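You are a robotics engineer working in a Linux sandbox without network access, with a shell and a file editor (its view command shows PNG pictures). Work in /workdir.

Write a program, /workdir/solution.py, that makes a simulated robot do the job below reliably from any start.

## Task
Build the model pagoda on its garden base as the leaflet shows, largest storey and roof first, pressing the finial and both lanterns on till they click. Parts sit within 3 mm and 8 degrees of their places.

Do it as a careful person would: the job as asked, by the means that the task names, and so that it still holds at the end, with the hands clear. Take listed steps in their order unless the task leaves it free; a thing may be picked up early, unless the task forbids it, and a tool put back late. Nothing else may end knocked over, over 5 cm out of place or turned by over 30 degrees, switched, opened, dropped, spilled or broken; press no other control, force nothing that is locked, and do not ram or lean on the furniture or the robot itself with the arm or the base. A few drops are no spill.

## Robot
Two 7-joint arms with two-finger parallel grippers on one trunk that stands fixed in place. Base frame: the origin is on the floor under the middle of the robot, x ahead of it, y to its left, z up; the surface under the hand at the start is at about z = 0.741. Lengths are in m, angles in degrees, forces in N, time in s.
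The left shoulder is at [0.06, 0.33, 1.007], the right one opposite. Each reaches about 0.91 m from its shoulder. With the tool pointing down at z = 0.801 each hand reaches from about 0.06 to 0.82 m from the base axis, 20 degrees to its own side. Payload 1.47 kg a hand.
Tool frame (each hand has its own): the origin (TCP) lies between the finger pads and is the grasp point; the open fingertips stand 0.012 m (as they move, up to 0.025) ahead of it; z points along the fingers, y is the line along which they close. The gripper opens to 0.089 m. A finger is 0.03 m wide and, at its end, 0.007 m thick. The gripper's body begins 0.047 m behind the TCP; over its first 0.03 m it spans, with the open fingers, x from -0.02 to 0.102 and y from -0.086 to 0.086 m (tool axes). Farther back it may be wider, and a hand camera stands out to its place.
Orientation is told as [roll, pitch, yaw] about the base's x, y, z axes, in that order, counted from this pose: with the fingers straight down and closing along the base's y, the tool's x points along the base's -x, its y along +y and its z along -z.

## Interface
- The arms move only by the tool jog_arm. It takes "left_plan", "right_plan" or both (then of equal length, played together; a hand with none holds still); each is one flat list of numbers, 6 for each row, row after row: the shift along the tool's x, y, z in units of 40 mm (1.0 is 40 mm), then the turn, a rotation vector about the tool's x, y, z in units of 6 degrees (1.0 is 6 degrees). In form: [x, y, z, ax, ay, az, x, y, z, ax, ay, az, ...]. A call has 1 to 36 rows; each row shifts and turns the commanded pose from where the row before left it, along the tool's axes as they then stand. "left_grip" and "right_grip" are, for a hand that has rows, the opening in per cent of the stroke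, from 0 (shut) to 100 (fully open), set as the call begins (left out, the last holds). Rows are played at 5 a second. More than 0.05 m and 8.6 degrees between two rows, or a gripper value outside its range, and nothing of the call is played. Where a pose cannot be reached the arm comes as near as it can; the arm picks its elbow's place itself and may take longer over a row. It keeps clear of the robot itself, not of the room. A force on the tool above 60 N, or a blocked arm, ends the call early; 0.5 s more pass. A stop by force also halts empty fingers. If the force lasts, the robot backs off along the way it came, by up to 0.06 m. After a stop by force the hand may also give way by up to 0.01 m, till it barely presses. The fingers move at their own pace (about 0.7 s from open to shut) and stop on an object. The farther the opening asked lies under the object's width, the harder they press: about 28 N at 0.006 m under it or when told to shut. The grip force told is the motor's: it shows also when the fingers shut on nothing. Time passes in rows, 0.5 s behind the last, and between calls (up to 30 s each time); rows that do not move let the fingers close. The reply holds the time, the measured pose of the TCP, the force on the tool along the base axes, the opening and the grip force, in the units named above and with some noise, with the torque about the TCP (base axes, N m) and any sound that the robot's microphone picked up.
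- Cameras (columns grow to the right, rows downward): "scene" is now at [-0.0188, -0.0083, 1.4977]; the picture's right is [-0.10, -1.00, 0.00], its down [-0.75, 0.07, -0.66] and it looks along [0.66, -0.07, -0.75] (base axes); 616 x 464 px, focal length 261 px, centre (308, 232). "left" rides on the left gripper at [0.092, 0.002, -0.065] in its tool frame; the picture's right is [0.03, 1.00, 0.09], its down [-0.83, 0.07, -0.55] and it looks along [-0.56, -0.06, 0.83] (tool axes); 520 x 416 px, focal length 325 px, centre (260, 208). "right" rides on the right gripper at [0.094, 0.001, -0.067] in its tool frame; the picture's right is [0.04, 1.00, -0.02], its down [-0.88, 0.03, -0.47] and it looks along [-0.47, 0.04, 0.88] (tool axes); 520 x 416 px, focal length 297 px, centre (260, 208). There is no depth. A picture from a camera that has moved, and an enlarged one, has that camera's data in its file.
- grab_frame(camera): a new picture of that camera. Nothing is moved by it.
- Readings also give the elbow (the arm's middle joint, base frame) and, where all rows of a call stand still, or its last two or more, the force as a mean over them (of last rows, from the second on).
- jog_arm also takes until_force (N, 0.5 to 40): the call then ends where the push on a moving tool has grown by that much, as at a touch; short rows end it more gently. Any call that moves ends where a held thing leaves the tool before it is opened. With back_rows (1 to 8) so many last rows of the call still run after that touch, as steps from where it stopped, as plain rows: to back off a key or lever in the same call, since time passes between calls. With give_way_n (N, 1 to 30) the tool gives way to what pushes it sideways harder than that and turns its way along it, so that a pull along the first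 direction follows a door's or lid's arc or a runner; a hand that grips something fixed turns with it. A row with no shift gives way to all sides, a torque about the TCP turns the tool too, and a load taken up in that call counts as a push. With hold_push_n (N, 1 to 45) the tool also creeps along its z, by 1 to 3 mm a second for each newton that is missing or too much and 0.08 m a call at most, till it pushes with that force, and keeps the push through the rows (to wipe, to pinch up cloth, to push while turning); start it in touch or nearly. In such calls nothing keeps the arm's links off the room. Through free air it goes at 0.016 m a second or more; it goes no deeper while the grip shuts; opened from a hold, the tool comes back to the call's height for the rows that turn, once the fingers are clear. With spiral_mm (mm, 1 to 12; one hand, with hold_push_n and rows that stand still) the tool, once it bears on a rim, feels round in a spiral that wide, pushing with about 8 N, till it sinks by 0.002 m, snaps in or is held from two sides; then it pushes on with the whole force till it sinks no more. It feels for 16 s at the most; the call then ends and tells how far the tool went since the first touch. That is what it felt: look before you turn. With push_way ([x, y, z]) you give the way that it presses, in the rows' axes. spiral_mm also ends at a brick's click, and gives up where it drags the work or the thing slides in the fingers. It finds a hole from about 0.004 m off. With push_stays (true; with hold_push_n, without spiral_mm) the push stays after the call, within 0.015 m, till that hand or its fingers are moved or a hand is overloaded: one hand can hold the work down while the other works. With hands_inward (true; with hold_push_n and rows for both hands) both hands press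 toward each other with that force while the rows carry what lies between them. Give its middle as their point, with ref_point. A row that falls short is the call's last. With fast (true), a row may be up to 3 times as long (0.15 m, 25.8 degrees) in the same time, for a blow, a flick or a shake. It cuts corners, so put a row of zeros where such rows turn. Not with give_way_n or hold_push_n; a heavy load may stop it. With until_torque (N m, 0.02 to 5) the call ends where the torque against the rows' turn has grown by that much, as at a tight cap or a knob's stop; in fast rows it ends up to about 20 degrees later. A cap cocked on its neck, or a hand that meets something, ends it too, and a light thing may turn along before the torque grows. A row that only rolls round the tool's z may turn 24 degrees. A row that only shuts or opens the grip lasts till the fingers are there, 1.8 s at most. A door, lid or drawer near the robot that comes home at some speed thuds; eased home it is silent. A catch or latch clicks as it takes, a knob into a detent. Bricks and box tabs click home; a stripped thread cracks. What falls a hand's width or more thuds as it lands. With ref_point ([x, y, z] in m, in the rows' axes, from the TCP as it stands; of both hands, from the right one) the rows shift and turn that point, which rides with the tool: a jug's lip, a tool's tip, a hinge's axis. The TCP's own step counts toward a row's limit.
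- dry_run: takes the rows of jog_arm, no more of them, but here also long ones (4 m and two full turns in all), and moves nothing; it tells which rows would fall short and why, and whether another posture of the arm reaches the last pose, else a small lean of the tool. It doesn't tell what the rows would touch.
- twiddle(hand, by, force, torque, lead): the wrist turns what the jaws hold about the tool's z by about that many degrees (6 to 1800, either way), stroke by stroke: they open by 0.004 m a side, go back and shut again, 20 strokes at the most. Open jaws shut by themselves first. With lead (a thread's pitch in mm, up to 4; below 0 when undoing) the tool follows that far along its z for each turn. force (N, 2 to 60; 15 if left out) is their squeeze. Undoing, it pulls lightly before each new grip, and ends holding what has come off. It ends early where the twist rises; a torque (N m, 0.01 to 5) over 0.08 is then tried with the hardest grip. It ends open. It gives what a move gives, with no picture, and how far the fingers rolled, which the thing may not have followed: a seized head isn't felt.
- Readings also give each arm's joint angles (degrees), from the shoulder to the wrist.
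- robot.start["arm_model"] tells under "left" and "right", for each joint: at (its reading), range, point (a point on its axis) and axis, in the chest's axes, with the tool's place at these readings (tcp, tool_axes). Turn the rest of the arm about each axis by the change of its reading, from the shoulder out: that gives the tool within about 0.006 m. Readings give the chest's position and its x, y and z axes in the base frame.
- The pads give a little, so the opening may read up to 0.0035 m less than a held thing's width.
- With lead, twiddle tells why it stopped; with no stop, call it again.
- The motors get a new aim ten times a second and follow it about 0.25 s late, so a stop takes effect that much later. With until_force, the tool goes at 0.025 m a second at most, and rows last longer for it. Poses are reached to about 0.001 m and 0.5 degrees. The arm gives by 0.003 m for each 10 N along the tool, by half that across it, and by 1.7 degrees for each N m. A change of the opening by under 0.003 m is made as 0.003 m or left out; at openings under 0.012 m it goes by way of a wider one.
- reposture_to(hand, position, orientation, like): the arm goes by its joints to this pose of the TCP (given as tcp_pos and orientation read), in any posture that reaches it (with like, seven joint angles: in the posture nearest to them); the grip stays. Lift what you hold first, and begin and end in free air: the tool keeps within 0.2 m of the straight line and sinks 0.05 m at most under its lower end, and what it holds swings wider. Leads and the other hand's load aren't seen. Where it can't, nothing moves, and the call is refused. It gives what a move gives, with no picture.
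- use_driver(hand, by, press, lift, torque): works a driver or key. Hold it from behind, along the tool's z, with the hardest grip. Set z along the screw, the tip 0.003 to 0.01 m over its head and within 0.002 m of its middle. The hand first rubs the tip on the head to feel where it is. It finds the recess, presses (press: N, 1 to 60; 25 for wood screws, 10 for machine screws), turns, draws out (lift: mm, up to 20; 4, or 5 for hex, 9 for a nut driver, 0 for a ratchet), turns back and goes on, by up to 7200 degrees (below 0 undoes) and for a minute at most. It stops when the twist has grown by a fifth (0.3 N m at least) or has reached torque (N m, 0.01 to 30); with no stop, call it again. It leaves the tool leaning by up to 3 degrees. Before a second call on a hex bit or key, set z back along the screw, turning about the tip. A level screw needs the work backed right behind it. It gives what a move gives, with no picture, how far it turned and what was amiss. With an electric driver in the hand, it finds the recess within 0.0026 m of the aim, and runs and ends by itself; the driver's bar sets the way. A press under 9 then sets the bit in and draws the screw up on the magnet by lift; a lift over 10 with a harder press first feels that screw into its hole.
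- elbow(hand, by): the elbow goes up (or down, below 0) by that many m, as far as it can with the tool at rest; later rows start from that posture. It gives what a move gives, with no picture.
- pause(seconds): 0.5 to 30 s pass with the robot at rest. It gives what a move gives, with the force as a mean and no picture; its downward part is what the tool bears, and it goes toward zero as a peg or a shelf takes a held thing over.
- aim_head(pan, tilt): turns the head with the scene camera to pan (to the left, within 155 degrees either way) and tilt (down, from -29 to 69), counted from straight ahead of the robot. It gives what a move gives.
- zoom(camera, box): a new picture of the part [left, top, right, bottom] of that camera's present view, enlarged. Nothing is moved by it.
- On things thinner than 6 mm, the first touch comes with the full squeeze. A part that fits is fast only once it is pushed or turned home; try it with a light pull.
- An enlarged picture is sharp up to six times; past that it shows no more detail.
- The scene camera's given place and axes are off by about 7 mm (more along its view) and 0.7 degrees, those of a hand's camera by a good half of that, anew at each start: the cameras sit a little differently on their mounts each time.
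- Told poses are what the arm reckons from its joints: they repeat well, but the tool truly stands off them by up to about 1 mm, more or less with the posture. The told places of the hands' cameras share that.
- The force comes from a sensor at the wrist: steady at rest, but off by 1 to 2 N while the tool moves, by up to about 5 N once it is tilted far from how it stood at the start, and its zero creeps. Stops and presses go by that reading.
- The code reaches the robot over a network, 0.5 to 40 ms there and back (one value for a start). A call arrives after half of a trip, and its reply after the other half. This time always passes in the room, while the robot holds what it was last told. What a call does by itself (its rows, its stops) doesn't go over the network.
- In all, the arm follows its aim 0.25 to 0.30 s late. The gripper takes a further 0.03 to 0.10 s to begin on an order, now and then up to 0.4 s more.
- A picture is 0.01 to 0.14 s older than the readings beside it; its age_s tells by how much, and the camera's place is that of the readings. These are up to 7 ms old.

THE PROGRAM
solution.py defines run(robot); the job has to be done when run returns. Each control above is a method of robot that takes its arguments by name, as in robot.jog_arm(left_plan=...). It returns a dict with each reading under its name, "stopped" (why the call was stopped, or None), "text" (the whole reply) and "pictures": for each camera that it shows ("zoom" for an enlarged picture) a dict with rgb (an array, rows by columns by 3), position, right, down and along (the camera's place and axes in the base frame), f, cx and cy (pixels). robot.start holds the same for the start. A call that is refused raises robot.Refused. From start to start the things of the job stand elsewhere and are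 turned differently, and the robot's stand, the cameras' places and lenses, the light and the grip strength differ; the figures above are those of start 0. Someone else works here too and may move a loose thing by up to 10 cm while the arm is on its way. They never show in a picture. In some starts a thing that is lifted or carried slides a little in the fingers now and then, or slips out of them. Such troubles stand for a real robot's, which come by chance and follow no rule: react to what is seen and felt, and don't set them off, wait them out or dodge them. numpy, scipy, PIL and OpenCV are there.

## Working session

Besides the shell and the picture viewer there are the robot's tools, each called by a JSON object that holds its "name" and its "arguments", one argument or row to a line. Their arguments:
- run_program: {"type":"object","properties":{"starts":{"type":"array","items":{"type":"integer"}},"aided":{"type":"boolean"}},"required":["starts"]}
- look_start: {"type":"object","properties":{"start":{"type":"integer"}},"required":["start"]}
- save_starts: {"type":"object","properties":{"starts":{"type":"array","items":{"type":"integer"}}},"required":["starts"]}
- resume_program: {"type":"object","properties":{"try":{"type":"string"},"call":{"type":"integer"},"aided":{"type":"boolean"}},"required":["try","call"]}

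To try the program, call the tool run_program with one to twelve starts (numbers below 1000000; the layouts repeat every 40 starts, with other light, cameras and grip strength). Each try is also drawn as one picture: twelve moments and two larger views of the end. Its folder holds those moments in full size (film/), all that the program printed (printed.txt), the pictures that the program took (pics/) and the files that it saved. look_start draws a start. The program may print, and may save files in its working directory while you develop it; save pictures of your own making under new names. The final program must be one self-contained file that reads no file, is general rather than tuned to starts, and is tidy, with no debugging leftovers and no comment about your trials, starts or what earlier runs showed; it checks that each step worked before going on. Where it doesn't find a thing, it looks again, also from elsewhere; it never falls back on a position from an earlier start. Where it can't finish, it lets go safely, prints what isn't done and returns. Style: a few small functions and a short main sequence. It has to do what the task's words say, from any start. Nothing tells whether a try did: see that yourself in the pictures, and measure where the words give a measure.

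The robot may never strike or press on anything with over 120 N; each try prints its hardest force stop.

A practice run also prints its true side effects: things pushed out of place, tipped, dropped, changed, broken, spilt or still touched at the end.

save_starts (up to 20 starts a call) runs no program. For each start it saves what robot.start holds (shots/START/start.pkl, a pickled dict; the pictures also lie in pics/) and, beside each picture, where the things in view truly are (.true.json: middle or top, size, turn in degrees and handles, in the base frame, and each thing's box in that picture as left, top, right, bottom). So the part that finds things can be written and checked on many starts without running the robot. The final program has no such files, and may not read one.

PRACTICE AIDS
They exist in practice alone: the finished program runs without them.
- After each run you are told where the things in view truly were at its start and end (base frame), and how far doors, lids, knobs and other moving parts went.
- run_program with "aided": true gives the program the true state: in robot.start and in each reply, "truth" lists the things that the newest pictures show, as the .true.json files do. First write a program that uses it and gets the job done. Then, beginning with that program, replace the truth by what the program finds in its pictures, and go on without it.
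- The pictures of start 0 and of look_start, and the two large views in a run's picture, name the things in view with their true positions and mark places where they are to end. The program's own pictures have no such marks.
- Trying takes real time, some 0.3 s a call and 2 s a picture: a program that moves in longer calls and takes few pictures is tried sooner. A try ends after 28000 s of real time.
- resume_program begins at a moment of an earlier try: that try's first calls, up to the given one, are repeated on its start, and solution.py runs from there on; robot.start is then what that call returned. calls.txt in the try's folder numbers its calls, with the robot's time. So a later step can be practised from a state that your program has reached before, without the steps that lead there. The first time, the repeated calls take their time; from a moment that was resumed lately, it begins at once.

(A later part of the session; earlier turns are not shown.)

{"name": "run_program", "arguments": {
  "starts": [10],
  "aided": true
}}

```text
start 10: the program ran to its end; ended at 0 s after 9 calls; force stops 0; side effects: none; picture: runs/004_start10/film.png
truly, at the start (base frame, m): pagoda storey middle [0.576, -0.215, 0.776], turned 110.0 degrees; pagoda roof middle [0.695, 0.243, 0.767], turned -173.0 degrees; pagoda storey middle [0.607, -0.401, 0.773], turned 22.0 degrees; pagoda roof middle [0.697, 0.114, 0.767], turned -89.0 degrees; pagoda storey middle [0.597, -0.141, 0.773], turned -40.0 degrees; pagoda roof middle [0.575, 0.263, 0.767], turned -96.0 degrees; pagoda storey middle [0.583, -0.299, 0.773], turned 17.0 degrees; pagoda roof middle [0.579, 0.151, 0.767], turned 156.0 degrees; pagoda storey middle [0.649, -0.159, 0.773],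 turned -100.0 degrees; pagoda roof middle [0.735, 0.355, 0.767], turned -99.0 degrees; heart pillar middle [0.743, -0.41, 0.889], turned 60.0 degrees; spire block middle [0.684, -0.208, 0.763], turned -168.0 degrees; ringed spire middle [0.531, -0.19, 0.769], turned -77.0 degrees; stone stair middle [0.671, -0.402, 0.764], turned -172.0 degrees; stone lantern middle [0.738, -0.265, 0.776], turned -146.0 degrees; stone lantern middle [0.714, -0.374, 0.766], turned -103.0 degrees
truly, at the end (base frame, m): pagoda storey middle [0.576, -0.215, 0.776], turned 110.0 degrees; pagoda roof middle [0.695, 0.243, 0.767], turned -173.0 degrees; pagoda storey middle [0.607, -0.401, 0.773], turned 22.0 degrees; pagoda roof middle [0.697, 0.114, 0.767], turned -89.0 degrees; pagoda storey middle [0.597, -0.141, 0.773], turned -40.0 degrees; pagoda roof middle [0.575, 0.263, 0.767], turned -96.0 degrees; pagoda storey middle [0.583, -0.299, 0.773], turned 17.0 degrees; pagoda roof middle [0.579, 0.151, 0.767], turned 156.0 degrees; pagoda storey middle [0.649, -0.159, 0.773], turned -100.0 degrees; pagoda roof middle [0.735, 0.355, 0.767], turned -99.0 degrees; heart pillar middle [0.743, -0.41, 0.889], turned 60.0 degrees; spire block middle [0.684, -0.208, 0.763], turned -168.0 degrees; ringed spire middle [0.531, -0.19, 0.769], turned -77.0 degrees; stone stair middle [0.671, -0.402, 0.764], turned -172.0 degrees; spire finial middle [0.654, -0.369, 0.769], turned -167.0 degrees; stone lantern middle [0.738, -0.265, 0.776], turned -146.0 degrees
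 0.6456, -0.0072, -0.7637]), 'f': 3054.8, 'cx': -596.8, 'cy': 1348.5, 'age_s': 0.03} 0.26049304008483887 ['stopped', 'text', '9.62 times; it has an f, cx and cy of its own', 'truth', 'pictures']
9.62 times; it has an f, cx and cy of its own
scene [370, 136, 434, 184] (464, 616, 3) {'position': array([-1.9500e-02, -9.0000e-04,  1.4962e+00]), 'right': array([-0.0111, -0.9999,  0.    ]), 'down': array([-0.7636,  0.0085, -0.6456]), 'along': array([ 0.6456, -0.0072, -0.7637]), 'f': 3054.8, 'cx': -596.8, 'cy': 925.0, 'age_s': 0.04} 0.3240659236907959 ['stopped', 'text', '9.62 times; it has an f, cx and cy of its own', 'truth', 'pictures']
9.62 times; it has an f, cx and cy of its own
scene [414, 92, 478, 140] (464, 616, 3) {'position': array([-1.9500e-02, -9.0000e-04,  1.4962e+00]), 'right': array([-0.0111, -0.9999,  0.    ]), 'down': array([-0.7636,  0.0085, -0.6456]), 'along': array([ 0.6456, -0.0072, -0.7637]), 'f': 3054.8, 'cx': -1020.2, 'cy': 1348.5, 'age_s': 0.026} 0.38214683532714844 ['stopped', 'text', '9.62 times; it has an f, cx and cy of its own', 'truth', 'pictures']
9.62 times; it has an f, cx and cy of its own
scene [414, 136, 478, 184] (464, 616, 3) {'position': array([-1.9500e-02, -9.0000e-04,  1.4962e+00]), 'right': array([-0.0111, -0.9999,  0.    ]), 'down': array([-0.7636,  0.0085, -0.6456]), 'along': array([ 0.6456, -0.0072, -0.7637]), 'f': 3054.8, 'cx': -1020.2, 'cy': 925.0, 'age_s': 0.036} 0.3149886131286621 ['stopped', 'text', '9.62 times; it has an f, cx and cy of its own', 'truth', 'pictures']
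9.62 times; it has an f, cx and cy of its own
scene [280, 180, 350, 240] (464, 616, 3) {'position': array([-1.9500e-02, -9.0000e-04,  1.4962e+00]), 'right': array([-0.0111, -0.9999,  0.    ]), 'down': array([-0.7636,  0.0085, -0.6456]), 'along': array([ 0.6456, -0.0072, -0.7637]), 'f': 2454.4, 'cx': 253.9, 'cy': 402.1, 'age_s': 0.046} 0.30962061882019043 ['stopped', 'text', '7.73 times; it has an f, cx and cy of its own', 'truth', 'pictures']
7.73 times; it has an f, cx and cy of its own
scene [330, 170, 460, 260] (464, 616, 3) {'position': array([-1.9500e-02, -9.0000e-04,  1.4962e+00]), 'right': array([-0.0111, -0.9999,  0.    ]), 'down': array([-0.7636,  0.0085, -0.6456]), 'along': array([ 0.6456, -0.0072, -0.7637]), 'f': 1503.9, 'cx': -104.2, 'cy': 312.6, 'age_s': 0.023} 0.44673991203308105 ['stopped', 'text', '4.74 times; it has an f, cx and cy of its own', 'truth', 'pictures']
4.74 times; it has an f, cx and cy of its own
['Refused', 'start']
```

```bash
cd /workdir; ls -R runs/004_start10; head -c 3500 runs/004_start10/printed.txt; cat > mont.py <<'E'
import sys,numpy as np
from PIL import Image
def mont(files,out,n=3,scale=1):
    ims=[Image.open(f).convert('RGB') if isinstance(f,str) else Image.fromarray(f) for f in files]
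    w=max(i.width for i in ims);h=max(i.height for i in ims)
    S=Image.new('RGB',(w*n,h*((len(ims)+n-1)//n)))
    for k,i in enumerate(ims): S.paste(i,(k%n*w,k//n*h))
    if scale!=1: S=S.resize((int(S.width*scale),int(S.height*scale)),Image.LANCZOS)
    S.save(out)
if __name__=='__main__':
    mont(sys.argv[4:],sys.argv[1],int(sys.argv[2]),float(sys.argv[3]))
E
python3 mont.py pics/m.png 3 1 $(ls runs/004_start10/pics/*zoom*.png)
```

```text
runs/004_start10:
calls.txt
film
film.png
pics
printed.txt
solution.py

runs/004_start10/film:
00_0s.png
01_0s.png
02_0s.png
03_0s.png
04_0s.png
05_0s.png
06_0s.png
07_0s.png
08_0s.png
09_0s.png
10_0s.png
11_0s.png

runs/004_start10/pics:
000_left.json
000_left.png
000_right.json
000_right.png
000_scene.json
000_scene.png
001_zoom.json
001_zoom.png
002_zoom.json
002_zoom.png
003_zoom.json
003_zoom.png
004_zoom.json
004_zoom.png
005_zoom.json
005_zoom.png
006_zoom.json
006_zoom.png
007_zoom.json
007_zoom.png
008_zoom.json
008_zoom.png
009_zoom.json
009_zoom.png
[{'name': 'pagoda storey', 'centre': [0.576, -0.215, 0.776], 'size': [0.05, 0.05, 0.038], 'yaw': 110.0, 'tilt': 0, 'foot_top_z': [0.757, 0.796]}, {'name': 'pagoda roof', 'centre': [0.695, 0.243, 0.767], 'size': [0.099, 0.099, 0.02], 'yaw': -173.0, 'tilt': 0, 'foot_top_z': [0.757, 0.777]}, {'name': 'pagoda storey', 'centre': [0.607, -0.401, 0.773], 'size': [0.045, 0.045, 0.032], 'yaw': 22.0, 'tilt': 0, 'foot_top_z': [0.757, 0.789]}, {'name': 'pagoda roof', 'centre': [0.697, 0.114, 0.767], 'size': [0.092, 0.092, 0.02], 'yaw': -89.0, 'tilt': 0, 'foot_top_z': [0.757, 0.777]}, {'name': 'pagoda storey', 'centre': [0.597, -0.141, 0.773], 'size': [0.04, 0.04, 0.032], 'yaw': -40.0, 'tilt': 0, 'foot_top_z': [0.757, 0.789]}, {'name': 'pagoda roof', 'centre': [0.575, 0.263, 0.767], 'size':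 [0.084, 0.084, 0.02], 'yaw': -96.0, 'tilt': 0, 'foot_top_z': [0.757, 0.777]}, {'name': 'pagoda storey', 'centre': [0.583, -0.299, 0.773], 'size': [0.035, 0.035, 0.032], 'yaw': 17.0, 'tilt': 0, 'foot_top_z': [0.757, 0.789]}, {'name': 'pagoda roof', 'centre': [0.579, 0.151, 0.767], 'size': [0.076, 0.076, 0.02], 'yaw': 156.0, 'tilt': 0, 'foot_top_z': [0.757, 0.777]}, {'name': 'pagoda storey', 'centre': [0.649, -0.159, 0.773], 'size': [0.031, 0.031, 0.032], 'yaw': -100.0, 'tilt': 0, 'foot_top_z': [0.757, 0.789]}, {'name': 'pagoda roof', 'centre': [0.735, 0.355, 0.767], 'size': [0.069, 0.069, 0.02], 'yaw': -99.0, 'tilt': 0, 'foot_top_z': [0.757, 0.777]}, {'name': 'heart pillar', 'centre': [0.743, -0.41, 0.889], 'size': [0.01, 0.01, 0.263], 'yaw': 60.0, 'tilt': 0, 'foot_top_z': [0.757, 1.02]}, {'name': 'spire block', 'centre': [0.684, -0.208, 0.763], 'size': [0.023, 0.023, 0.011], 'yaw': -168.0, 'tilt': 0, 'foot_top_z': [0.757, 0.769]}, {'name': 'ringed spire', 'centre': [0.531, -0.19, 0.769], 'size': [0.017, 0.017, 0.038], 'yaw': -77.0, 'tilt': 0, 'foot_top_z': [0.75, 0.788]}, {'name': 'stone stair', 'centre': [0.671, -0.402, 0.764], 'size': [0.029, 0.021, 0.013], 'yaw': -172.0, 'tilt': 0, 'foot_top_z': [0.757, 0.771]}, {'name': 'stone lantern', 'centre': [0.738, -0.265, 0.776], 'size': [0.02, 0.02, 0.037], 'yaw': -146.0, 'tilt': 0, 'foot_top_z': [0.757, 0.794]}, {'name': 'stone lantern', 'centre': [0.714, -0.374, 0.766], 'size': [0.02, 0.02, 0.037], 'yaw': -103.0, 'tilt': 86, 'foot_top_z': [0.752, 0.781]}]
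scene [322, 80, 470, 190] (464, 616, 3) {'position': array([-1.9500e-02, -9.0000e-04,  1.4962e+00]), 'right': array([-0.0111, -0.9999,  0.    ]), 'down': array([-0.7636,  0.0085, -0.6456]), 'along': array([ 0.6456, -0.0072, -0.7637]), 'f': 1321.0, 'cx': -58.3, 'cy': 635.7, 'age_s': 0.033} 0.6556992530822754 ['stopped', 'text', '4.16 times; it has an f, cx and cy of its own', 'truth', 'pictures']
4.16 times; it has an f, cx and cy of its own
scene [326, 92, 390, 140] (464, 616, 3) {'position': array([-1.9500e-02, -9.0000e-04,  1.4962e+00]), 'right': array([-0.0111, -0.9999,  0.    ]), 'down': array([-0.7636,  0.0085, -0.6456]), 'along': array([ 0.6456, -0.0072, -0.7637]), 'f': 3054.8, 'cx': -173.2, 'cy': 1348.5, 'age_s': 0.043} 0.2999117374420166 ['stopped', 'text', '9.62 times; it has an f, cx and cy of its own', 'truth', 'pictures']
9.62 times; it has an f, cx and cy of its own
scene [326, 136, 390, 184] (464, 616, 3) {'position': array([-1.9500e-02, -9.0000e-04,  1.4962e+00]), 'right': array([-0.0111, -0.9999,  0.    ]), 'down': array([-0.7636,  0.0085, -0.6456]), 'along': array([ 0.6456, -0.0072, -0.7637]), 'f': 3054.8, 'cx': -173.2, 'cy': 925.0, 'age_s': 0.02} 
```

View /workdir/pics/m.png

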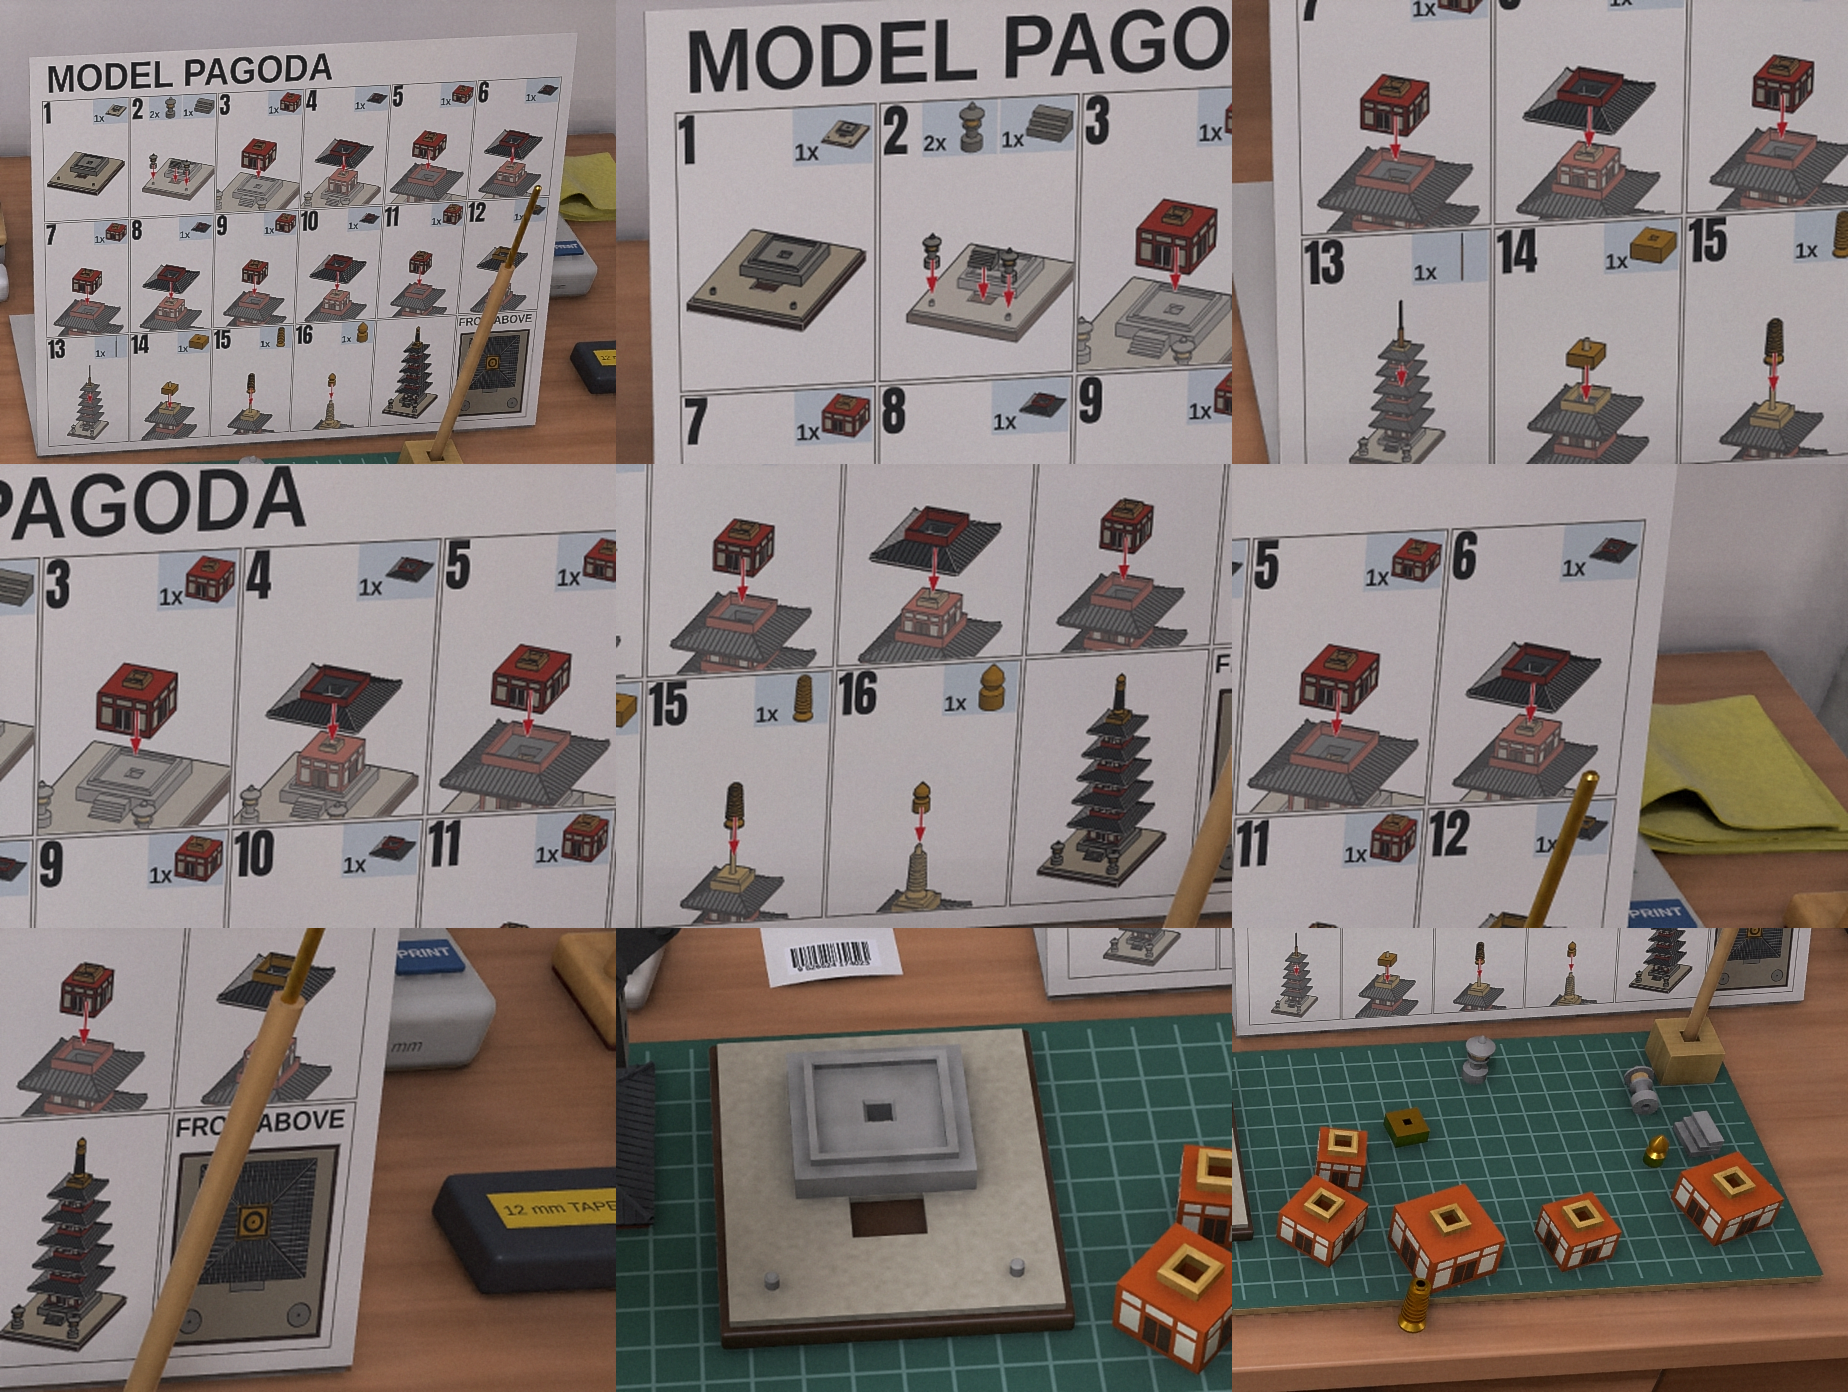

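```bash
cd /workdir; cat > tab2.py <<'E'
import json,sys,collections,numpy as np
def truth(s):
    th={}
    for c in ['scene','left','right']:
        for t in json.load(open(f'/workdir/shots/{s}/pics/000_{c}.true.json'))['things']:
            th[(t['name'],tuple(t['centre']))]=t
    return list(th.values())
if __name__=='__main__':
  D=collections.defaultdict(list)
  for s in range(40):
    for t in truth(s): D[t['name']].append((s,t))
  for n,l in D.items():
    c=np.array([t['centre'] for s,t in l])
    print(n,len(l),c.min(0),c.max(0))
    print('   tilts',[(s,t['tilt']) for s,t in l if t['tilt']>0])
    print('   size',np.min([t['size'] for s,t in l],0),np.max([t['size'] for s,t in l],0))
  for s in range(40):
    T=truth(s)
    p=[t for t in T if t['name']=='heart pillar'][0]
    print(s,p['centre'],p['size'],p['foot_top_z'],[(t['name'][-6:],t['centre'][:2],t['tilt'],round((t['foot_top_z'][0]-p['foot_top_z'][0])*1000)) for t in T if t['name'] in ('spire finial','stone lantern','ringed spire')])
E
python3 tab2.py
```

```text
pagoda storey 200 [ 0.423 -0.507  0.753] [0.69  0.014 0.776]
   tilts [(18, 10), (23, 17)]
   size [0.03  0.03  0.031] [0.052 0.052 0.04 ]
pagoda roof 200 [ 0.423 -0.028  0.748] [0.802 0.533 0.767]
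   tilts [(1, 6), (4, 1), (7, 6), (9, 7), (24, 2), (25, 8), (30, 6), (32, 7)]
   size [0.066 0.066 0.019] [0.104 0.104 0.021]
heart pillar 37 [ 0.578 -0.535  0.866] [ 0.768 -0.27   0.892]
   tilts [(7, 1), (18, 2), (23, 1)]
   size [0.009 0.009 0.254] [0.01  0.01  0.274]
spire block 40 [ 0.519 -0.364  0.744] [ 0.684 -0.055  0.763]
   tilts []
   size [0.022 0.022 0.011] [0.024 0.024 0.012]
ringed spire 38 [ 0.412 -0.531  0.739] [0.773 0.15  0.776]
   tilts [(29, 92), (38, 92)]
   size [0.017 0.017 0.037] [0.018 0.018 0.04 ]
stone stair 40 [ 0.53  -0.559  0.744] [0.797 0.04  0.764]
   tilts [(9, 14)]
   size [0.028 0.02  0.013] [0.03  0.022 0.014]
spire finial 33 [ 0.515 -0.566  0.74 ] [ 0.802 -0.228  0.764]
   tilts [(0, 92), (1, 92), (2, 92), (3, 92), (4, 92), (5, 92), (7, 92), (9, 92), (11, 92), (12, 92), (13, 92), (14, 92), (16, 92), (17, 92), (18, 92), (19, 92), (21, 92), (22, 92), (24, 92), (25, 92), (28, 92), (29, 92), (30, 92), (32, 92), (33, 92), (34, 92), (35, 92), (38, 92), (39, 92)]
   size [0.013 0.013 0.023] [0.014 0.014 0.025]
stone lantern 49 [ 0.605 -0.526  0.748] [ 0.798 -0.086  0.776]
   tilts [(2, 86), (3, 86), (8, 86), (10, 86), (11, 86), (17, 86), (22, 86), (23, 87), (25, 86), (26, 86), (31, 70), (36, 86), (36, 86), (37, 86), (37, 86)]
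   size [0.019 0.019 0.036] [0.021 0.021 0.039]
green craft board 2 [ 0.636 -0.149  0.756] [ 0.672 -0.104  0.767]
   tilts []
   size [0.837 0.228 0.036] [0.859 0.234 0.037]
spares drawer 1 [ 0.662 -0.705  1.031] [ 0.662 -0.705  1.031]Traceback (most recent call last):
  File "/workdir/tab2.py", line 15, in <module>
    print('   tilts',[(s,t['tilt']) for s,t in l if t['tilt']>0])
                                                    ~^^^^^^^^
KeyError: 'tilt'
```

{"name": "save_starts", "arguments": {
  "starts": [40,41,42,80,1000,5003]
}}

```text
shots/40: start.pkl, pics/000_scene.true.json, pics/000_right.true.json, pics/000_left.true.json
shots/41: start.pkl, pics/000_scene.true.json, pics/000_right.true.json, pics/000_left.true.json
shots/42: start.pkl, pics/000_scene.true.json, pics/000_right.true.json, pics/000_left.true.json
shots/80: start.pkl, pics/000_scene.true.json, pics/000_right.true.json, pics/000_left.true.json
shots/1000: start.pkl, pics/000_scene.true.json, pics/000_right.true.json, pics/000_left.true.json
shots/5003: start.pkl, pics/000_scene.true.json, pics/000_right.true.json, pics/000_left.true.json
```

View /workdir/runs/004_start10/film.png

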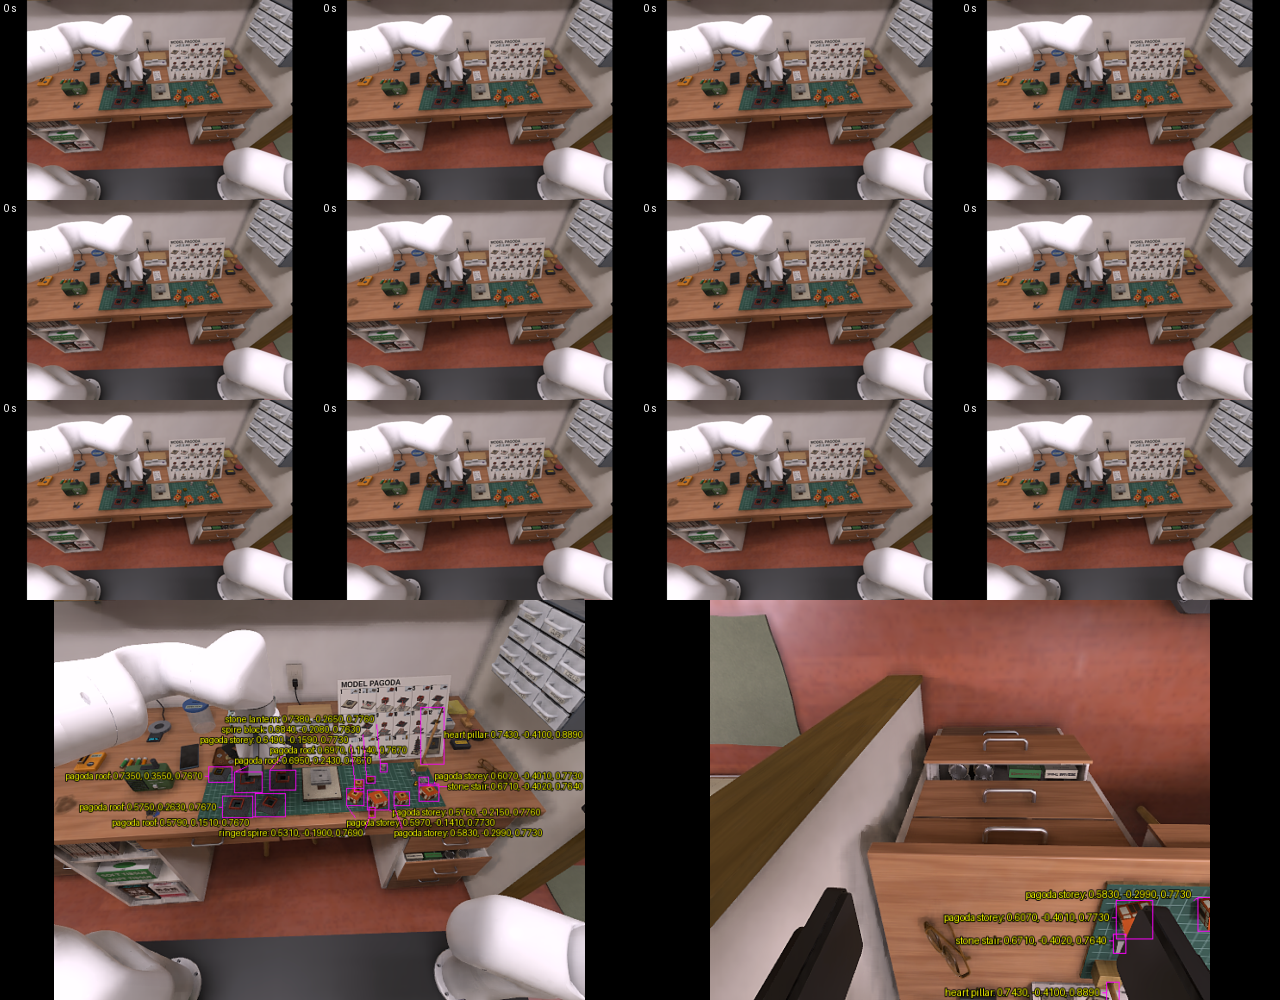

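```bash
cd /workdir; python3 - <<'E'
from tab2 import truth
for s in (0,40,80,1000,1,41,3,5003):
    print(s)
    for t in truth(s): print('  ',t['name'],t['centre'],t.get('size'),t.get('yaw'),t.get('tilt'),t.get('foot_top_z'))
E
python3 - <<'E'
import pickle,numpy as np
for s in list(range(40))+[40,80,1000]:
    d=pickle.load(open(f'/workdir/shots/{s}/start.pkl','rb'))
    print(s,d['left_tcp_pos'],d['right_tcp_pos'],np.round(d['left_joint angles']).astype(int).tolist(),np.round(d['right_joint angles']).astype(int).tolist(),[int(d['pictures'][c]['f']) for c in ('scene','left','right')])
E
```

```text
0
   pagoda storey [0.498, -0.298, 0.768] [0.05, 0.05, 0.039] -157.0 0 [0.749, 0.787]
   pagoda roof [0.626, 0.167, 0.759] [0.1, 0.1, 0.02] -92.0 0 [0.749, 0.769]
   pagoda storey [0.518, -0.208, 0.764] [0.045, 0.045, 0.032] -113.0 0 [0.749, 0.78]
   pagoda roof [0.493, 0.228, 0.759] [0.092, 0.092, 0.02] -138.0 0 [0.749, 0.769]
   pagoda storey [0.495, -0.496, 0.764] [0.04, 0.04, 0.032] -69.0 0 [0.749, 0.78]
   pagoda roof [0.623, 0.055, 0.759] [0.084, 0.084, 0.02] -3.0 0 [0.749, 0.769]
   pagoda storey [0.532, -0.354, 0.764] [0.035, 0.035, 0.032] 94.0 0 [0.749, 0.78]
   pagoda roof [0.645, 0.291, 0.759] [0.077, 0.077, 0.02] -1.0 0 [0.749, 0.769]
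   pagoda storey [0.587, -0.233, 0.764] [0.031, 0.031, 0.032] 33.0 0 [0.749, 0.78]
   pagoda roof [0.497, 0.105, 0.759] [0.069, 0.069, 0.02] 92.0 0 [0.749, 0.769]
   heart pillar [0.645, -0.481, 0.88] [0.01, 0.01, 0.264] -116.0 0 [0.749, 1.012]
   spire block [0.562, -0.281, 0.754] [0.023, 0.023, 0.012] 86.0 0 [0.749, 0.76]
   ringed spire [0.564, -0.495, 0.768] [0.017, 0.017, 0.038] -72.0 0 [0.749, 0.787]
   stone stair [0.642, -0.191, 0.755] [0.029, 0.021, 0.013] -154.0 0 [0.749, 0.762]
   spire finial [0.664, -0.566, 0.747] [0.013, 0.013, 0.024] 87.0 92 [0.739, 0.755]
   stone lantern [0.643, -0.306, 0.767] [0.02, 0.02, 0.037] -148.0 0 [0.749, 0.786]
40
   pagoda storey [0.498, -0.298, 0.768] [0.05, 0.05, 0.039] -157.0 0 [0.749, 0.787]
   pagoda roof [0.626, 0.167, 0.759] [0.1, 0.1, 0.02] -92.0 0 [0.749, 0.769]
   pagoda storey [0.518, -0.208, 0.764] [0.045, 0.045, 0.032] -113.0 0 [0.749, 0.78]
   pagoda roof [0.493, 0.228, 0.759] [0.092, 0.092, 0.02] -138.0 0 [0.749, 0.769]
   pagoda storey [0.495, -0.496, 0.764] [0.04, 0.04, 0.032] -69.0 0 [0.749, 0.78]
   pagoda roof [0.623, 0.055, 0.759] [0.084, 0.084, 0.02] -3.0 0 [0.749, 0.769]
   pagoda storey [0.532, -0.354, 0.764] [0.035, 0.035, 0.032] 94.0 0 [0.749, 0.78]
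   pagoda roof [0.645, 0.291, 0.759] [0.077, 0.077, 0.02] -1.0 0 [0.749, 0.769]
   pagoda storey [0.587, -0.233, 0.764] [0.031, 0.031, 0.032] 33.0 0 [0.749, 0.78]
   pagoda roof [0.497, 0.105, 0.759] [0.069, 0.069, 0.02] 92.0 0 [0.749, 0.769]
   heart pillar [0.645, -0.481, 0.88] [0.01, 0.01, 0.264] -116.0 0 [0.749, 1.012]
   spire block [0.562, -0.281, 0.754] [0.023, 0.023, 0.012] 86.0 0 [0.749, 0.76]
   ringed spire [0.564, -0.495, 0.768] [0.017, 0.017, 0.038] -72.0 0 [0.749, 0.787]
   stone stair [0.642, -0.191, 0.755] [0.029, 0.021, 0.013] -154.0 0 [0.749, 0.762]
   spire finial [0.664, -0.553, 0.747] [0.013, 0.013, 0.024] 99.0 92 [0.739, 0.755]
   stone lantern [0.643, -0.305, 0.767] [0.02, 0.02, 0.037] -148.0 0 [0.749, 0.786]
80
   pagoda storey [0.498, -0.298, 0.768] [0.05, 0.05, 0.039] -157.0 0 [0.749, 0.787]
   pagoda roof [0.626, 0.167, 0.759] [0.1, 0.1, 0.02] -92.0 0 [0.749, 0.769]
   pagoda storey [0.518, -0.208, 0.764] [0.045, 0.045, 0.032] -113.0 0 [0.749, 0.78]
   pagoda roof [0.493, 0.228, 0.759] [0.092, 0.092, 0.02] -138.0 0 [0.749, 0.769]
   pagoda storey [0.495, -0.496, 0.764] [0.04, 0.04, 0.032] -69.0 0 [0.749, 0.78]
   pagoda roof [0.623, 0.055, 0.759] [0.084, 0.084, 0.02] -3.0 0 [0.749, 0.769]
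   pagoda storey [0.532, -0.354, 0.764] [0.035, 0.035, 0.032] 94.0 0 [0.749, 0.78]
   pagoda roof [0.645, 0.291, 0.759] [0.077, 0.077, 0.02] -1.0 0 [0.749, 0.769]
   pagoda storey [0.587, -0.233, 0.764] [0.031, 0.031, 0.032] 33.0 0 [0.749, 0.78]
   pagoda roof [0.497, 0.105, 0.759] [0.069, 0.069, 0.02] 92.0 0 [0.749, 0.769]
   heart pillar [0.645, -0.481, 0.88] [0.01, 0.01, 0.264] -116.0 0 [0.749, 1.012]
   spire block [0.562, -0.281, 0.754] [0.023, 0.023, 0.012] 86.0 0 [0.749, 0.76]
   ringed spire [0.564, -0.495, 0.768] [0.017, 0.017, 0.038] -72.0 0 [0.749, 0.787]
   stone stair [0.642, -0.191, 0.755] [0.029, 0.021, 0.013] -154.0 0 [0.749, 0.762]
   spire finial [0.664, -0.555, 0.747] [0.013, 0.013, 0.024] 99.0 92 [0.739, 0.755]
   stone lantern [0.643, -0.305, 0.767] [0.02, 0.02, 0.037] -148.0 0 [0.749, 0.786]
1000
   pagoda storey [0.498, -0.298, 0.768] [0.05, 0.05, 0.039] -157.0 0 [0.749, 0.787]
   pagoda roof [0.626, 0.167, 0.759] [0.1, 0.1, 0.02] -92.0 0 [0.749, 0.769]
   pagoda storey [0.518, -0.208, 0.764] [0.045, 0.045, 0.032] -113.0 0 [0.749, 0.78]
   pagoda roof [0.493, 0.228, 0.759] [0.092, 0.092, 0.02] -138.0 0 [0.749, 0.769]
   pagoda storey [0.495, -0.496, 0.764] [0.04, 0.04, 0.032] -69.0 0 [0.749, 0.78]
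   pagoda roof [0.623, 0.055, 0.759] [0.084, 0.084, 0.02] -3.0 0 [0.749, 0.769]
   pagoda storey [0.532, -0.354, 0.764] [0.035, 0.035, 0.032] 94.0 0 [0.749, 0.78]
   pagoda roof [0.645, 0.291, 0.759] [0.077, 0.077, 0.02] -1.0 0 [0.749, 0.769]
   pagoda storey [0.587, -0.233, 0.764] [0.031, 0.031, 0.032] 33.0 0 [0.749, 0.78]
   pagoda roof [0.497, 0.105, 0.759] [0.069, 0.069, 0.02] 92.0 0 [0.749, 0.769]
   heart pillar [0.645, -0.481, 0.88] [0.01, 0.01, 0.264] -116.0 0 [0.749, 1.012]
   spire block [0.562, -0.281, 0.754] [0.023, 0.023, 0.012] 86.0 0 [0.749, 0.76]
   ringed spire [0.564, -0.495, 0.768] [0.017, 0.017, 0.038] -72.0 0 [0.749, 0.787]
   stone stair [0.642, -0.191, 0.755] [0.029, 0.021, 0.013] -154.0 0 [0.749, 0.762]
   spire finial [0.664, -0.563, 0.747] [0.013, 0.013, 0.024] 87.0 92 [0.739, 0.755]
   stone lantern [0.643, -0.305, 0.767] [0.02, 0.02, 0.037] -148.0 0 [0.749, 0.786]
1
   pagoda storey [0.537, -0.189, 0.76] [0.049, 0.049, 0.038] -14.0 0 [0.742, 0.779]
   pagoda roof [0.605, 0.286, 0.751] [0.097, 0.097, 0.02] -174.0 0 [0.742, 0.761]
   pagoda storey [0.51, -0.099, 0.757] [0.044, 0.044, 0.031] 17.0 0 [0.742, 0.773]
   pagoda roof [0.488, 0.304, 0.751] [0.09, 0.09, 0.02] -179.0 0 [0.742, 0.761]
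   pagoda storey [0.534, -0.346, 0.757] [0.039, 0.039, 0.031] 62.0 0 [0.742, 0.773]
   pagoda roof [0.615, 0.159, 0.751] [0.082, 0.082, 0.02] 89.0 0 [0.742, 0.761]
   pagoda storey [0.546, -0.257, 0.757] [0.035, 0.035, 0.031] -166.0 0 [0.742, 0.773]
   pagoda roof [0.463, 0.193, 0.751] [0.075, 0.075, 0.02] 41.0 0 [0.742, 0.761]
   pagoda storey [0.581, -0.087, 0.757] [0.03, 0.03, 0.031] 9.0 0 [0.742, 0.773]
   pagoda roof [0.647, 0.469, 0.748] [0.067, 0.067, 0.02] 25.0 6 [0.734, 0.763]
   heart pillar [0.686, -0.352, 0.87] [0.009, 0.009, 0.258] 159.0 0 [0.742, 0.999]
   spire block [0.612, -0.172, 0.747] [0.022, 0.022, 0.011] 149.0 0 [0.742, 0.753]
   ringed spire [0.659, -0.275, 0.76] [0.017, 0.017, 0.037] 29.0 0 [0.742, 0.779]
   stone stair [0.683, -0.121, 0.748] [0.028, 0.021, 0.013] -169.0 0 [0.742, 0.755]
   spire finial [0.686, -0.415, 0.74] [0.013, 0.013, 0.023] -112.0 92 [0.733, 0.748]
   stone lantern [0.662, -0.21, 0.76] [0.02, 0.02, 0.037] -36.0 0 [0.742, 0.778]
41
   pagoda storey [0.537, -0.189, 0.76] [0.049, 0.049, 0.038] -14.0 0 [0.742, 0.779]
   pagoda roof [0.605, 0.286, 0.751] [0.097, 0.097, 0.02] -174.0 0 [0.742, 0.761]
   pagoda storey [0.51, -0.099, 0.757] [0.044, 0.044, 0.031] 17.0 0 [0.742, 0.773]
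   pagoda roof [0.488, 0.304, 0.751] [0.09, 0.09, 0.02] -179.0 0 [0.742, 0.761]
   pagoda storey [0.534, -0.346, 0.757] [0.039, 0.039, 0.031] 62.0 0 [0.742, 0.773]
   pagoda roof [0.615, 0.159, 0.751] [0.082, 0.082, 0.02] 89.0 0 [0.742, 0.761]
   pagoda storey [0.546, -0.257, 0.757] [0.035, 0.035, 0.031] -166.0 0 [0.742, 0.773]
   pagoda roof [0.463, 0.193, 0.751] [0.075, 0.075, 0.02] 41.0 0 [0.742, 0.761]
   pagoda storey [0.581, -0.087, 0.757] [0.03, 0.03, 0.031] 9.0 0 [0.742, 0.773]
   pagoda roof [0.647, 0.468, 0.748] [0.067, 0.067, 0.02] 26.0 6 [0.734, 0.763]
   heart pillar [0.686, -0.352, 0.87] [0.009, 0.009, 0.258] 159.0 0 [0.742, 0.999]
   spire block [0.612, -0.172, 0.747] [0.022, 0.022, 0.011] 149.0 0 [0.742, 0.753]
   ringed spire [0.659, -0.275, 0.76] [0.017, 0.017, 0.037] 29.0 0 [0.742, 0.779]
   stone stair [0.683, -0.121, 0.748] [0.028, 0.021, 0.013] -169.0 0 [0.742, 0.755]
   spire finial [0.685, -0.414, 0.74] [0.013, 0.013, 0.023] -112.0 92 [0.733, 0.748]
   stone lantern [0.662, -0.21, 0.76] [0.02, 0.02, 0.037] -36.0 0 [0.742, 0.778]
3
   pagoda storey [0.508, -0.098, 0.776] [0.051, 0.051, 0.04] -3.0 0 [0.756, 0.796]
   pagoda roof [0.49, 0.447, 0.767] [0.103, 0.103, 0.021] 104.0 0 [0.756, 0.777]
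   pagoda storey [0.515, 0.003, 0.773] [0.046, 0.046, 0.033] -120.0 0 [0.756, 0.789]
   pagoda roof [0.618, 0.272, 0.767] [0.095, 0.095, 0.021] 106.0 0 [0.756, 0.777]
   pagoda storey [0.547, -0.254, 0.773] [0.041, 0.041, 0.033] -104.0 0 [0.756, 0.789]
   pagoda roof [0.481, 0.315, 0.767] [0.087, 0.087, 0.021] -85.0 0 [0.756, 0.777]
   pagoda storey [0.536, -0.158, 0.773] [0.036, 0.036, 0.033] -156.0 0 [0.756, 0.789]
   pagoda roof [0.608, 0.394, 0.767] [0.079, 0.079, 0.021] -37.0 0 [0.756, 0.777]
   pagoda storey [0.581, 0.014, 0.773] [0.032, 0.032, 0.033] 171.0 0 [0.756, 0.789]
   pagoda roof [0.579, 0.527, 0.767] [0.071, 0.071, 0.021] -44.0 0 [0.756, 0.777]
   heart pillar [0.69, -0.288, 0.892] [0.01, 0.01, 0.271] -36.0 0 [0.756, 1.028]
   spire block [0.597, -0.055, 0.762] [0.024, 0.024, 0.012] -113.0 0 [0.756, 0.768]
   ringed spire [0.464, 0.063, 0.776] [0.018, 0.018, 0.039] 13.0 0 [0.756, 0.796]
   stone stair [0.653, 0.04, 0.763] [0.03, 0.022, 0.014] -170.0 0 [0.756, 0.77]
   spire finial [0.649, -0.264, 0.763] [0.014, 0.014, 0.025] -128.0 92 [0.755, 0.771]
   stone lantern [0.692, -0.096, 0.766] [0.021, 0.021, 0.038] 63.0 86 [0.751, 0.781]
5003
   pagoda storey [0.508, -0.098, 0.776] [0.051, 0.051, 0.04] -3.0 0 [0.756, 0.796]
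   pagoda roof [0.49, 0.447, 0.767] [0.103, 0.103, 0.021] 104.0 0 [0.756, 0.777]
   pagoda storey [0.515, 0.003, 0.773] [0.046, 0.046, 0.033] -120.0 0 [0.756, 0.789]
   pagoda roof [0.618, 0.272, 0.767] [0.095, 0.095, 0.021] 106.0 0 [0.756, 0.777]
   pagoda storey [0.547, -0.254, 0.773] [0.041, 0.041, 0.033] -104.0 0 [0.756, 0.789]
   pagoda roof [0.481, 0.315, 0.767] [0.087, 0.087, 0.021] -85.0 0 [0.756, 0.777]
   pagoda storey [0.536, -0.158, 0.773] [0.036, 0.036, 0.033] -156.0 0 [0.756, 0.789]
   pagoda roof [0.608, 0.394, 0.767] [0.079, 0.079, 0.021] -37.0 0 [0.756, 0.777]
   pagoda storey [0.581, 0.014, 0.773] [0.032, 0.032, 0.033] 171.0 0 [0.756, 0.789]
   pagoda roof [0.579, 0.527, 0.767] [0.071, 0.071, 0.021] -44.0 0 [0.756, 0.777]
   heart pillar [0.691, -0.288, 0.892] [0.01, 0.01, 0.271] -36.0 0 [0.756, 1.028]
   spire block [0.597, -0.055, 0.762] [0.024, 0.024, 0.012] -113.0 0 [0.756, 0.768]
   ringed spire [0.464, 0.063, 0.776] [0.018, 0.018, 0.039] 13.0 0 [0.756, 0.796]
   stone stair [0.653, 0.04, 0.763] [0.03, 0.022, 0.014] -170.0 0 [0.756, 0.77]
   spire finial [0.649, -0.264, 0.763] [0.014, 0.014, 0.025] -128.0 92 [0.755, 0.771]
   stone lantern [0.693, -0.097, 0.766] [0.021, 0.021, 0.038] 63.0 86 [0.751, 0.781]
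0 [0.4545, 0.0875, 1.0423] [0.461, -0.4453, 1.0118] [31, -3, 0, 108, 0, 75, -148] [-70, -18, 48, 121, 14, 71, 152] [260, 324, 297]
1 [0.4462, 0.1222, 1.0228] [0.4162, -0.2016, 1.0509] [38, -8, -9, 116, -1, 72, -151] [66, -26, -37, 122, -15, 79, -146] [241, 326, 289]
2 [0.4487, 0.2888, 1.0411] [0.3769, -0.5755, 1.0345] [68, -30, -50, 121, -23, 80, -154] [-44, -15, 6, 122, 2, 74, 141] [283, 316, 316]
3 [0.5044, 0.307, 1.0588] [0.385, -0.0716, 1.0792] [98, -42, -69, 106, -39, 91, -145] [43, -12, -4, 112, -1, 81, -141] [240, 283, 295]
4 [0.4437, 0.1324, 1.0608] [0.5573, -0.2912, 1.008] [48, -10, -18, 112, -3, 78, -150] [114, -50, -80, 101, -50, 91, -141] [265, 338, 333]
5 [0.3659, 0.1394, 1.0783] [0.5911, -0.2705, 0.9944] [44, -23, -10, 121, -4, 82, -144] [-53, 30, 75, 97, -29, 76, -154] [294, 308, 336]
6 [0.3898, 0.0338, 1.0633] [0.4337, -0.4223, 0.9988] [38, -7, 4, 109, 0, 78, -138] [-63, -25, 43, 129, 18, 71, 151] [249, 273, 330]
7 [0.446, 0.1205, 1.016] [0.4742, -0.3814, 0.9981] [44, -8, -15, 117, -2, 71, -150] [83, -50, -67, 120, -45, 86, -150] [277, 327, 330]
8 [0.4291, 0.1729, 1.0525] [0.4047, -0.2248, 1.0497] [64, -19, -35, 118, -11, 78, -147] [85, -42, -49, 124, -30, 87, -134] [293, 282, 281]
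9 [0.4606, 0.0367, 0.9763] [0.3987, -0.3377, 1.1047] [21, 5, 15, 110, -2, 66, -143] [75, -49, -46, 117, -33, 100, -145] [266, 329, 310]
10 [0.4498, 0.1079, 1.048] [0.3196, -0.6349, 1.0298] [30, -6, 0, 110, 0, 76, -150] [-24, -16, -22, 122, -6, 73, 136] [317, 274, 329]
11 [0.5081, 0.0297, 1.0809] [0.4364, -0.2776, 1.0123] [14, 14, 24, 82, -5, 85, -143] [84, -45, -58, 126, -37, 84, -139] [262, 288, 309]
12 [0.4968, 0.0248, 1.0052] [0.4492, -0.4242, 1.0589] [12, 12, 26, 97, -5, 72, -141] [-66, -22, 43, 117, 15, 80, 153] [275, 329, 304]
13 [0.5015, 0.0315, 1.0498] [0.3457, -0.3073, 1.1016] [14, 12, 23, 90, -4, 79, -143] [76, -57, -38, 124, -32, 104, -136] [238, 291, 297]
14 [0.4467, 0.1219, 1.0096] [0.4502, -0.2645, 1.0067] [39, -7, -10, 118, -1, 69, -150] [88, -42, -61, 124, -36, 81, -139] [309, 278, 299]
15 [0.462, -0.0199, 0.9933] [0.3555, -0.2966, 1.1025] [31, 11, 12, 99, -2, 70, -137] [76, -54, -38, 123, -31, 102, -136] [274, 299, 298]
16 [0.4601, 0.0537, 1.006] [0.4208, -0.4165, 1.0403] [27, 2, 8, 108, 0, 70, -145] [-64, -30, 41, 125, 19, 79, 149] [247, 323, 300]
17 [0.4607, 0.0389, 0.9982] [0.4923, -0.3994, 1.0545] [26, 4, 10, 107, -1, 69, -144] [-76, -17, 59, 111, 15, 79, 158] [244, 296, 332]
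18 [0.3924, 0.245, 1.0799] [0.3547, -0.1662, 1.0933] [40, -28, -20, 123, -9, 84, -156] [64, -31, -25, 122, -13, 87, -138] [254, 297, 339]
19 [0.4447, 0.1291, 1.0581] [0.3761, -0.2691, 1.0714] [47, -9, -18, 112, -3, 77, -150] [62, -40, -35, 127, -22, 88, -145] [295, 326, 330]
20 [0.4552, 0.0847, 1.027] [0.4477, -0.3002, 1.0506] [32, -3, 0, 110, 0, 73, -148] [83, -42, -56, 119, -34, 88, -144] [247, 319, 339]
21 [0.3752, 0.1123, 1.076] [0.4662, -0.1546, 1.01] [51, -19, -13, 118, -4, 81, -141] [102, -23, -69, 116, -22, 74, -138] [312, 317, 277]
22 [0.4207, 0.1937, 1.031] [0.4765, -0.1995, 0.9943] [72, -26, -43, 124, -18, 76, -143] [100, -29, -70, 119, -28, 74, -140] [242, 303, 339]
23 [0.4328, 0.1631, 1.0668] [0.3555, -0.6001, 1.0745] [51, -15, -24, 115, -6, 79, -150] [-36, -15, -6, 115, -2, 80, 139] [300, 279, 318]
24 [0.4351, 0.1552, 1.0406] [0.389, -0.2499, 1.0872] [66, -16, -36, 118, -10, 75, -147] [82, -45, -44, 121, -30, 94, -135] [255, 342, 338]
25 [0.4593, 0.0571, 0.9957] [0.3512, -0.3009, 1.099] [28, 2, 7, 110, 0, 68, -146] [76, -55, -38, 124, -31, 102, -136] [236, 310, 305]
26 [0.4528, 0.0951, 1.0141] [0.4147, -0.3366, 1.0182] [30, -4, 0, 114, 0, 70, -149] [71, -48, -52, 129, -36, 86, -147] [243, 315, 307]
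27 [0.4223, 0.1888, 1.0503] [0.4201, -0.1945, 1.053] [72, -25, -42, 120, -17, 79, -143] [66, -24, -37, 121, -14, 79, -146] [271, 339, 285]
28 [0.3855, 0.0712, 1.0637] [0.4689, -0.2595, 0.9827] [38, -12, 1, 114, 0, 78, -142] [90, -36, -67, 124, -34, 75, -142] [266, 276, 337]
29 [0.3601, 0.1529, 1.0863] [0.356, -0.6002, 1.0055] [64, -28, -25, 121, -12, 85, -138] [-36, -15, -5, 126, -1, 69, 139] [241, 302, 313]
30 [0.3706, 0.126, 1.0743] [0.4302, -0.1697, 1.0111] [61, -23, -22, 120, -9, 82, -138] [83, -24, -51, 124, -19, 73, -140] [255, 309, 308]
31 [0.4437, 0.1321, 1.0398] [0.4028, -0.2281, 1.0397] [47, -10, -18, 115, -3, 74, -150] [64, -32, -38, 127, -19, 79, -145] [233, 292, 301]
32 [0.4547, 0.0852, 1.0225] [0.3624, -0.2884, 1.0885] [31, -3, 0, 111, 0, 72, -148] [61, -44, -34, 126, -23, 93, -146] [314, 299, 321]
33 [0.4309, 0.1695, 1.0157] [0.3584, -0.5974, 1.0616] [52, -16, -25, 124, -7, 71, -150] [-41, -15, 0, 117, 0, 78, 138] [278, 338, 345]
34 [0.3773, 0.2687, 1.0849] [0.4408, -0.1398, 1.0517] [43, -33, -22, 125, -12, 86, -156] [62, -12, -32, 114, -7, 77, -148] [231, 343, 278]
35 [0.3851, 0.0707, 1.0862] [0.4279, -0.2453, 1.0844] [38, -12, 1, 110, 0, 82, -142] [87, -40, -51, 115, -30, 92, -138] [292, 311, 305]
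36 [0.4299, 0.1726, 1.0621] [0.3195, -0.6349, 1.0269] [73, -21, -42, 116, -14, 80, -144] [-43, -15, -6, 123, -2, 72, 132] [253, 281, 318]
37 [0.4857, 0.083, 0.9975] [0.4026, -0.2831, 1.0715] [15, 3, 16, 108, -1, 69, -149] [81, -48, -48, 122, -34, 94, -138] [232, 284, 343]
38 [0.3763, 0.1079, 1.0848] [0.3629, -0.1475, 1.0926] [51, -18, -13, 116, -4, 82, -141] [61, -26, -23, 119, -10, 86, -139] [304, 275, 337]
39 [0.4863, 0.1009, 1.0041] [0.4511, -0.2857, 0.9851] [20, 1, 8, 109, 0, 69, -152] [80, -37, -60, 128, -33, 75, -146] [275, 292, 305]
40 [0.3878, 0.0537, 1.0831] [0.4119, -0.3569, 1.0406] [36, -10, 4, 108, 1, 81, -140] [73, -52, -52, 126, -38, 92, -147] [293, 304, 314]
80 [0.4631, 0.0113, 1.0199] [0.3708, -0.3773, 1.0901] [25, 7, 14, 100, -2, 73, -140] [-54, -39, 30, 125, 19, 90, 151] [230, 273, 282]
1000 [0.4559, 0.0806, 1.0276] [0.3747, -0.2719, 1.0983] [24, -2, 8, 109, 0, 73, -148] [84, -52, -43, 121, -33, 100, -133] [300, 311, 298]
```

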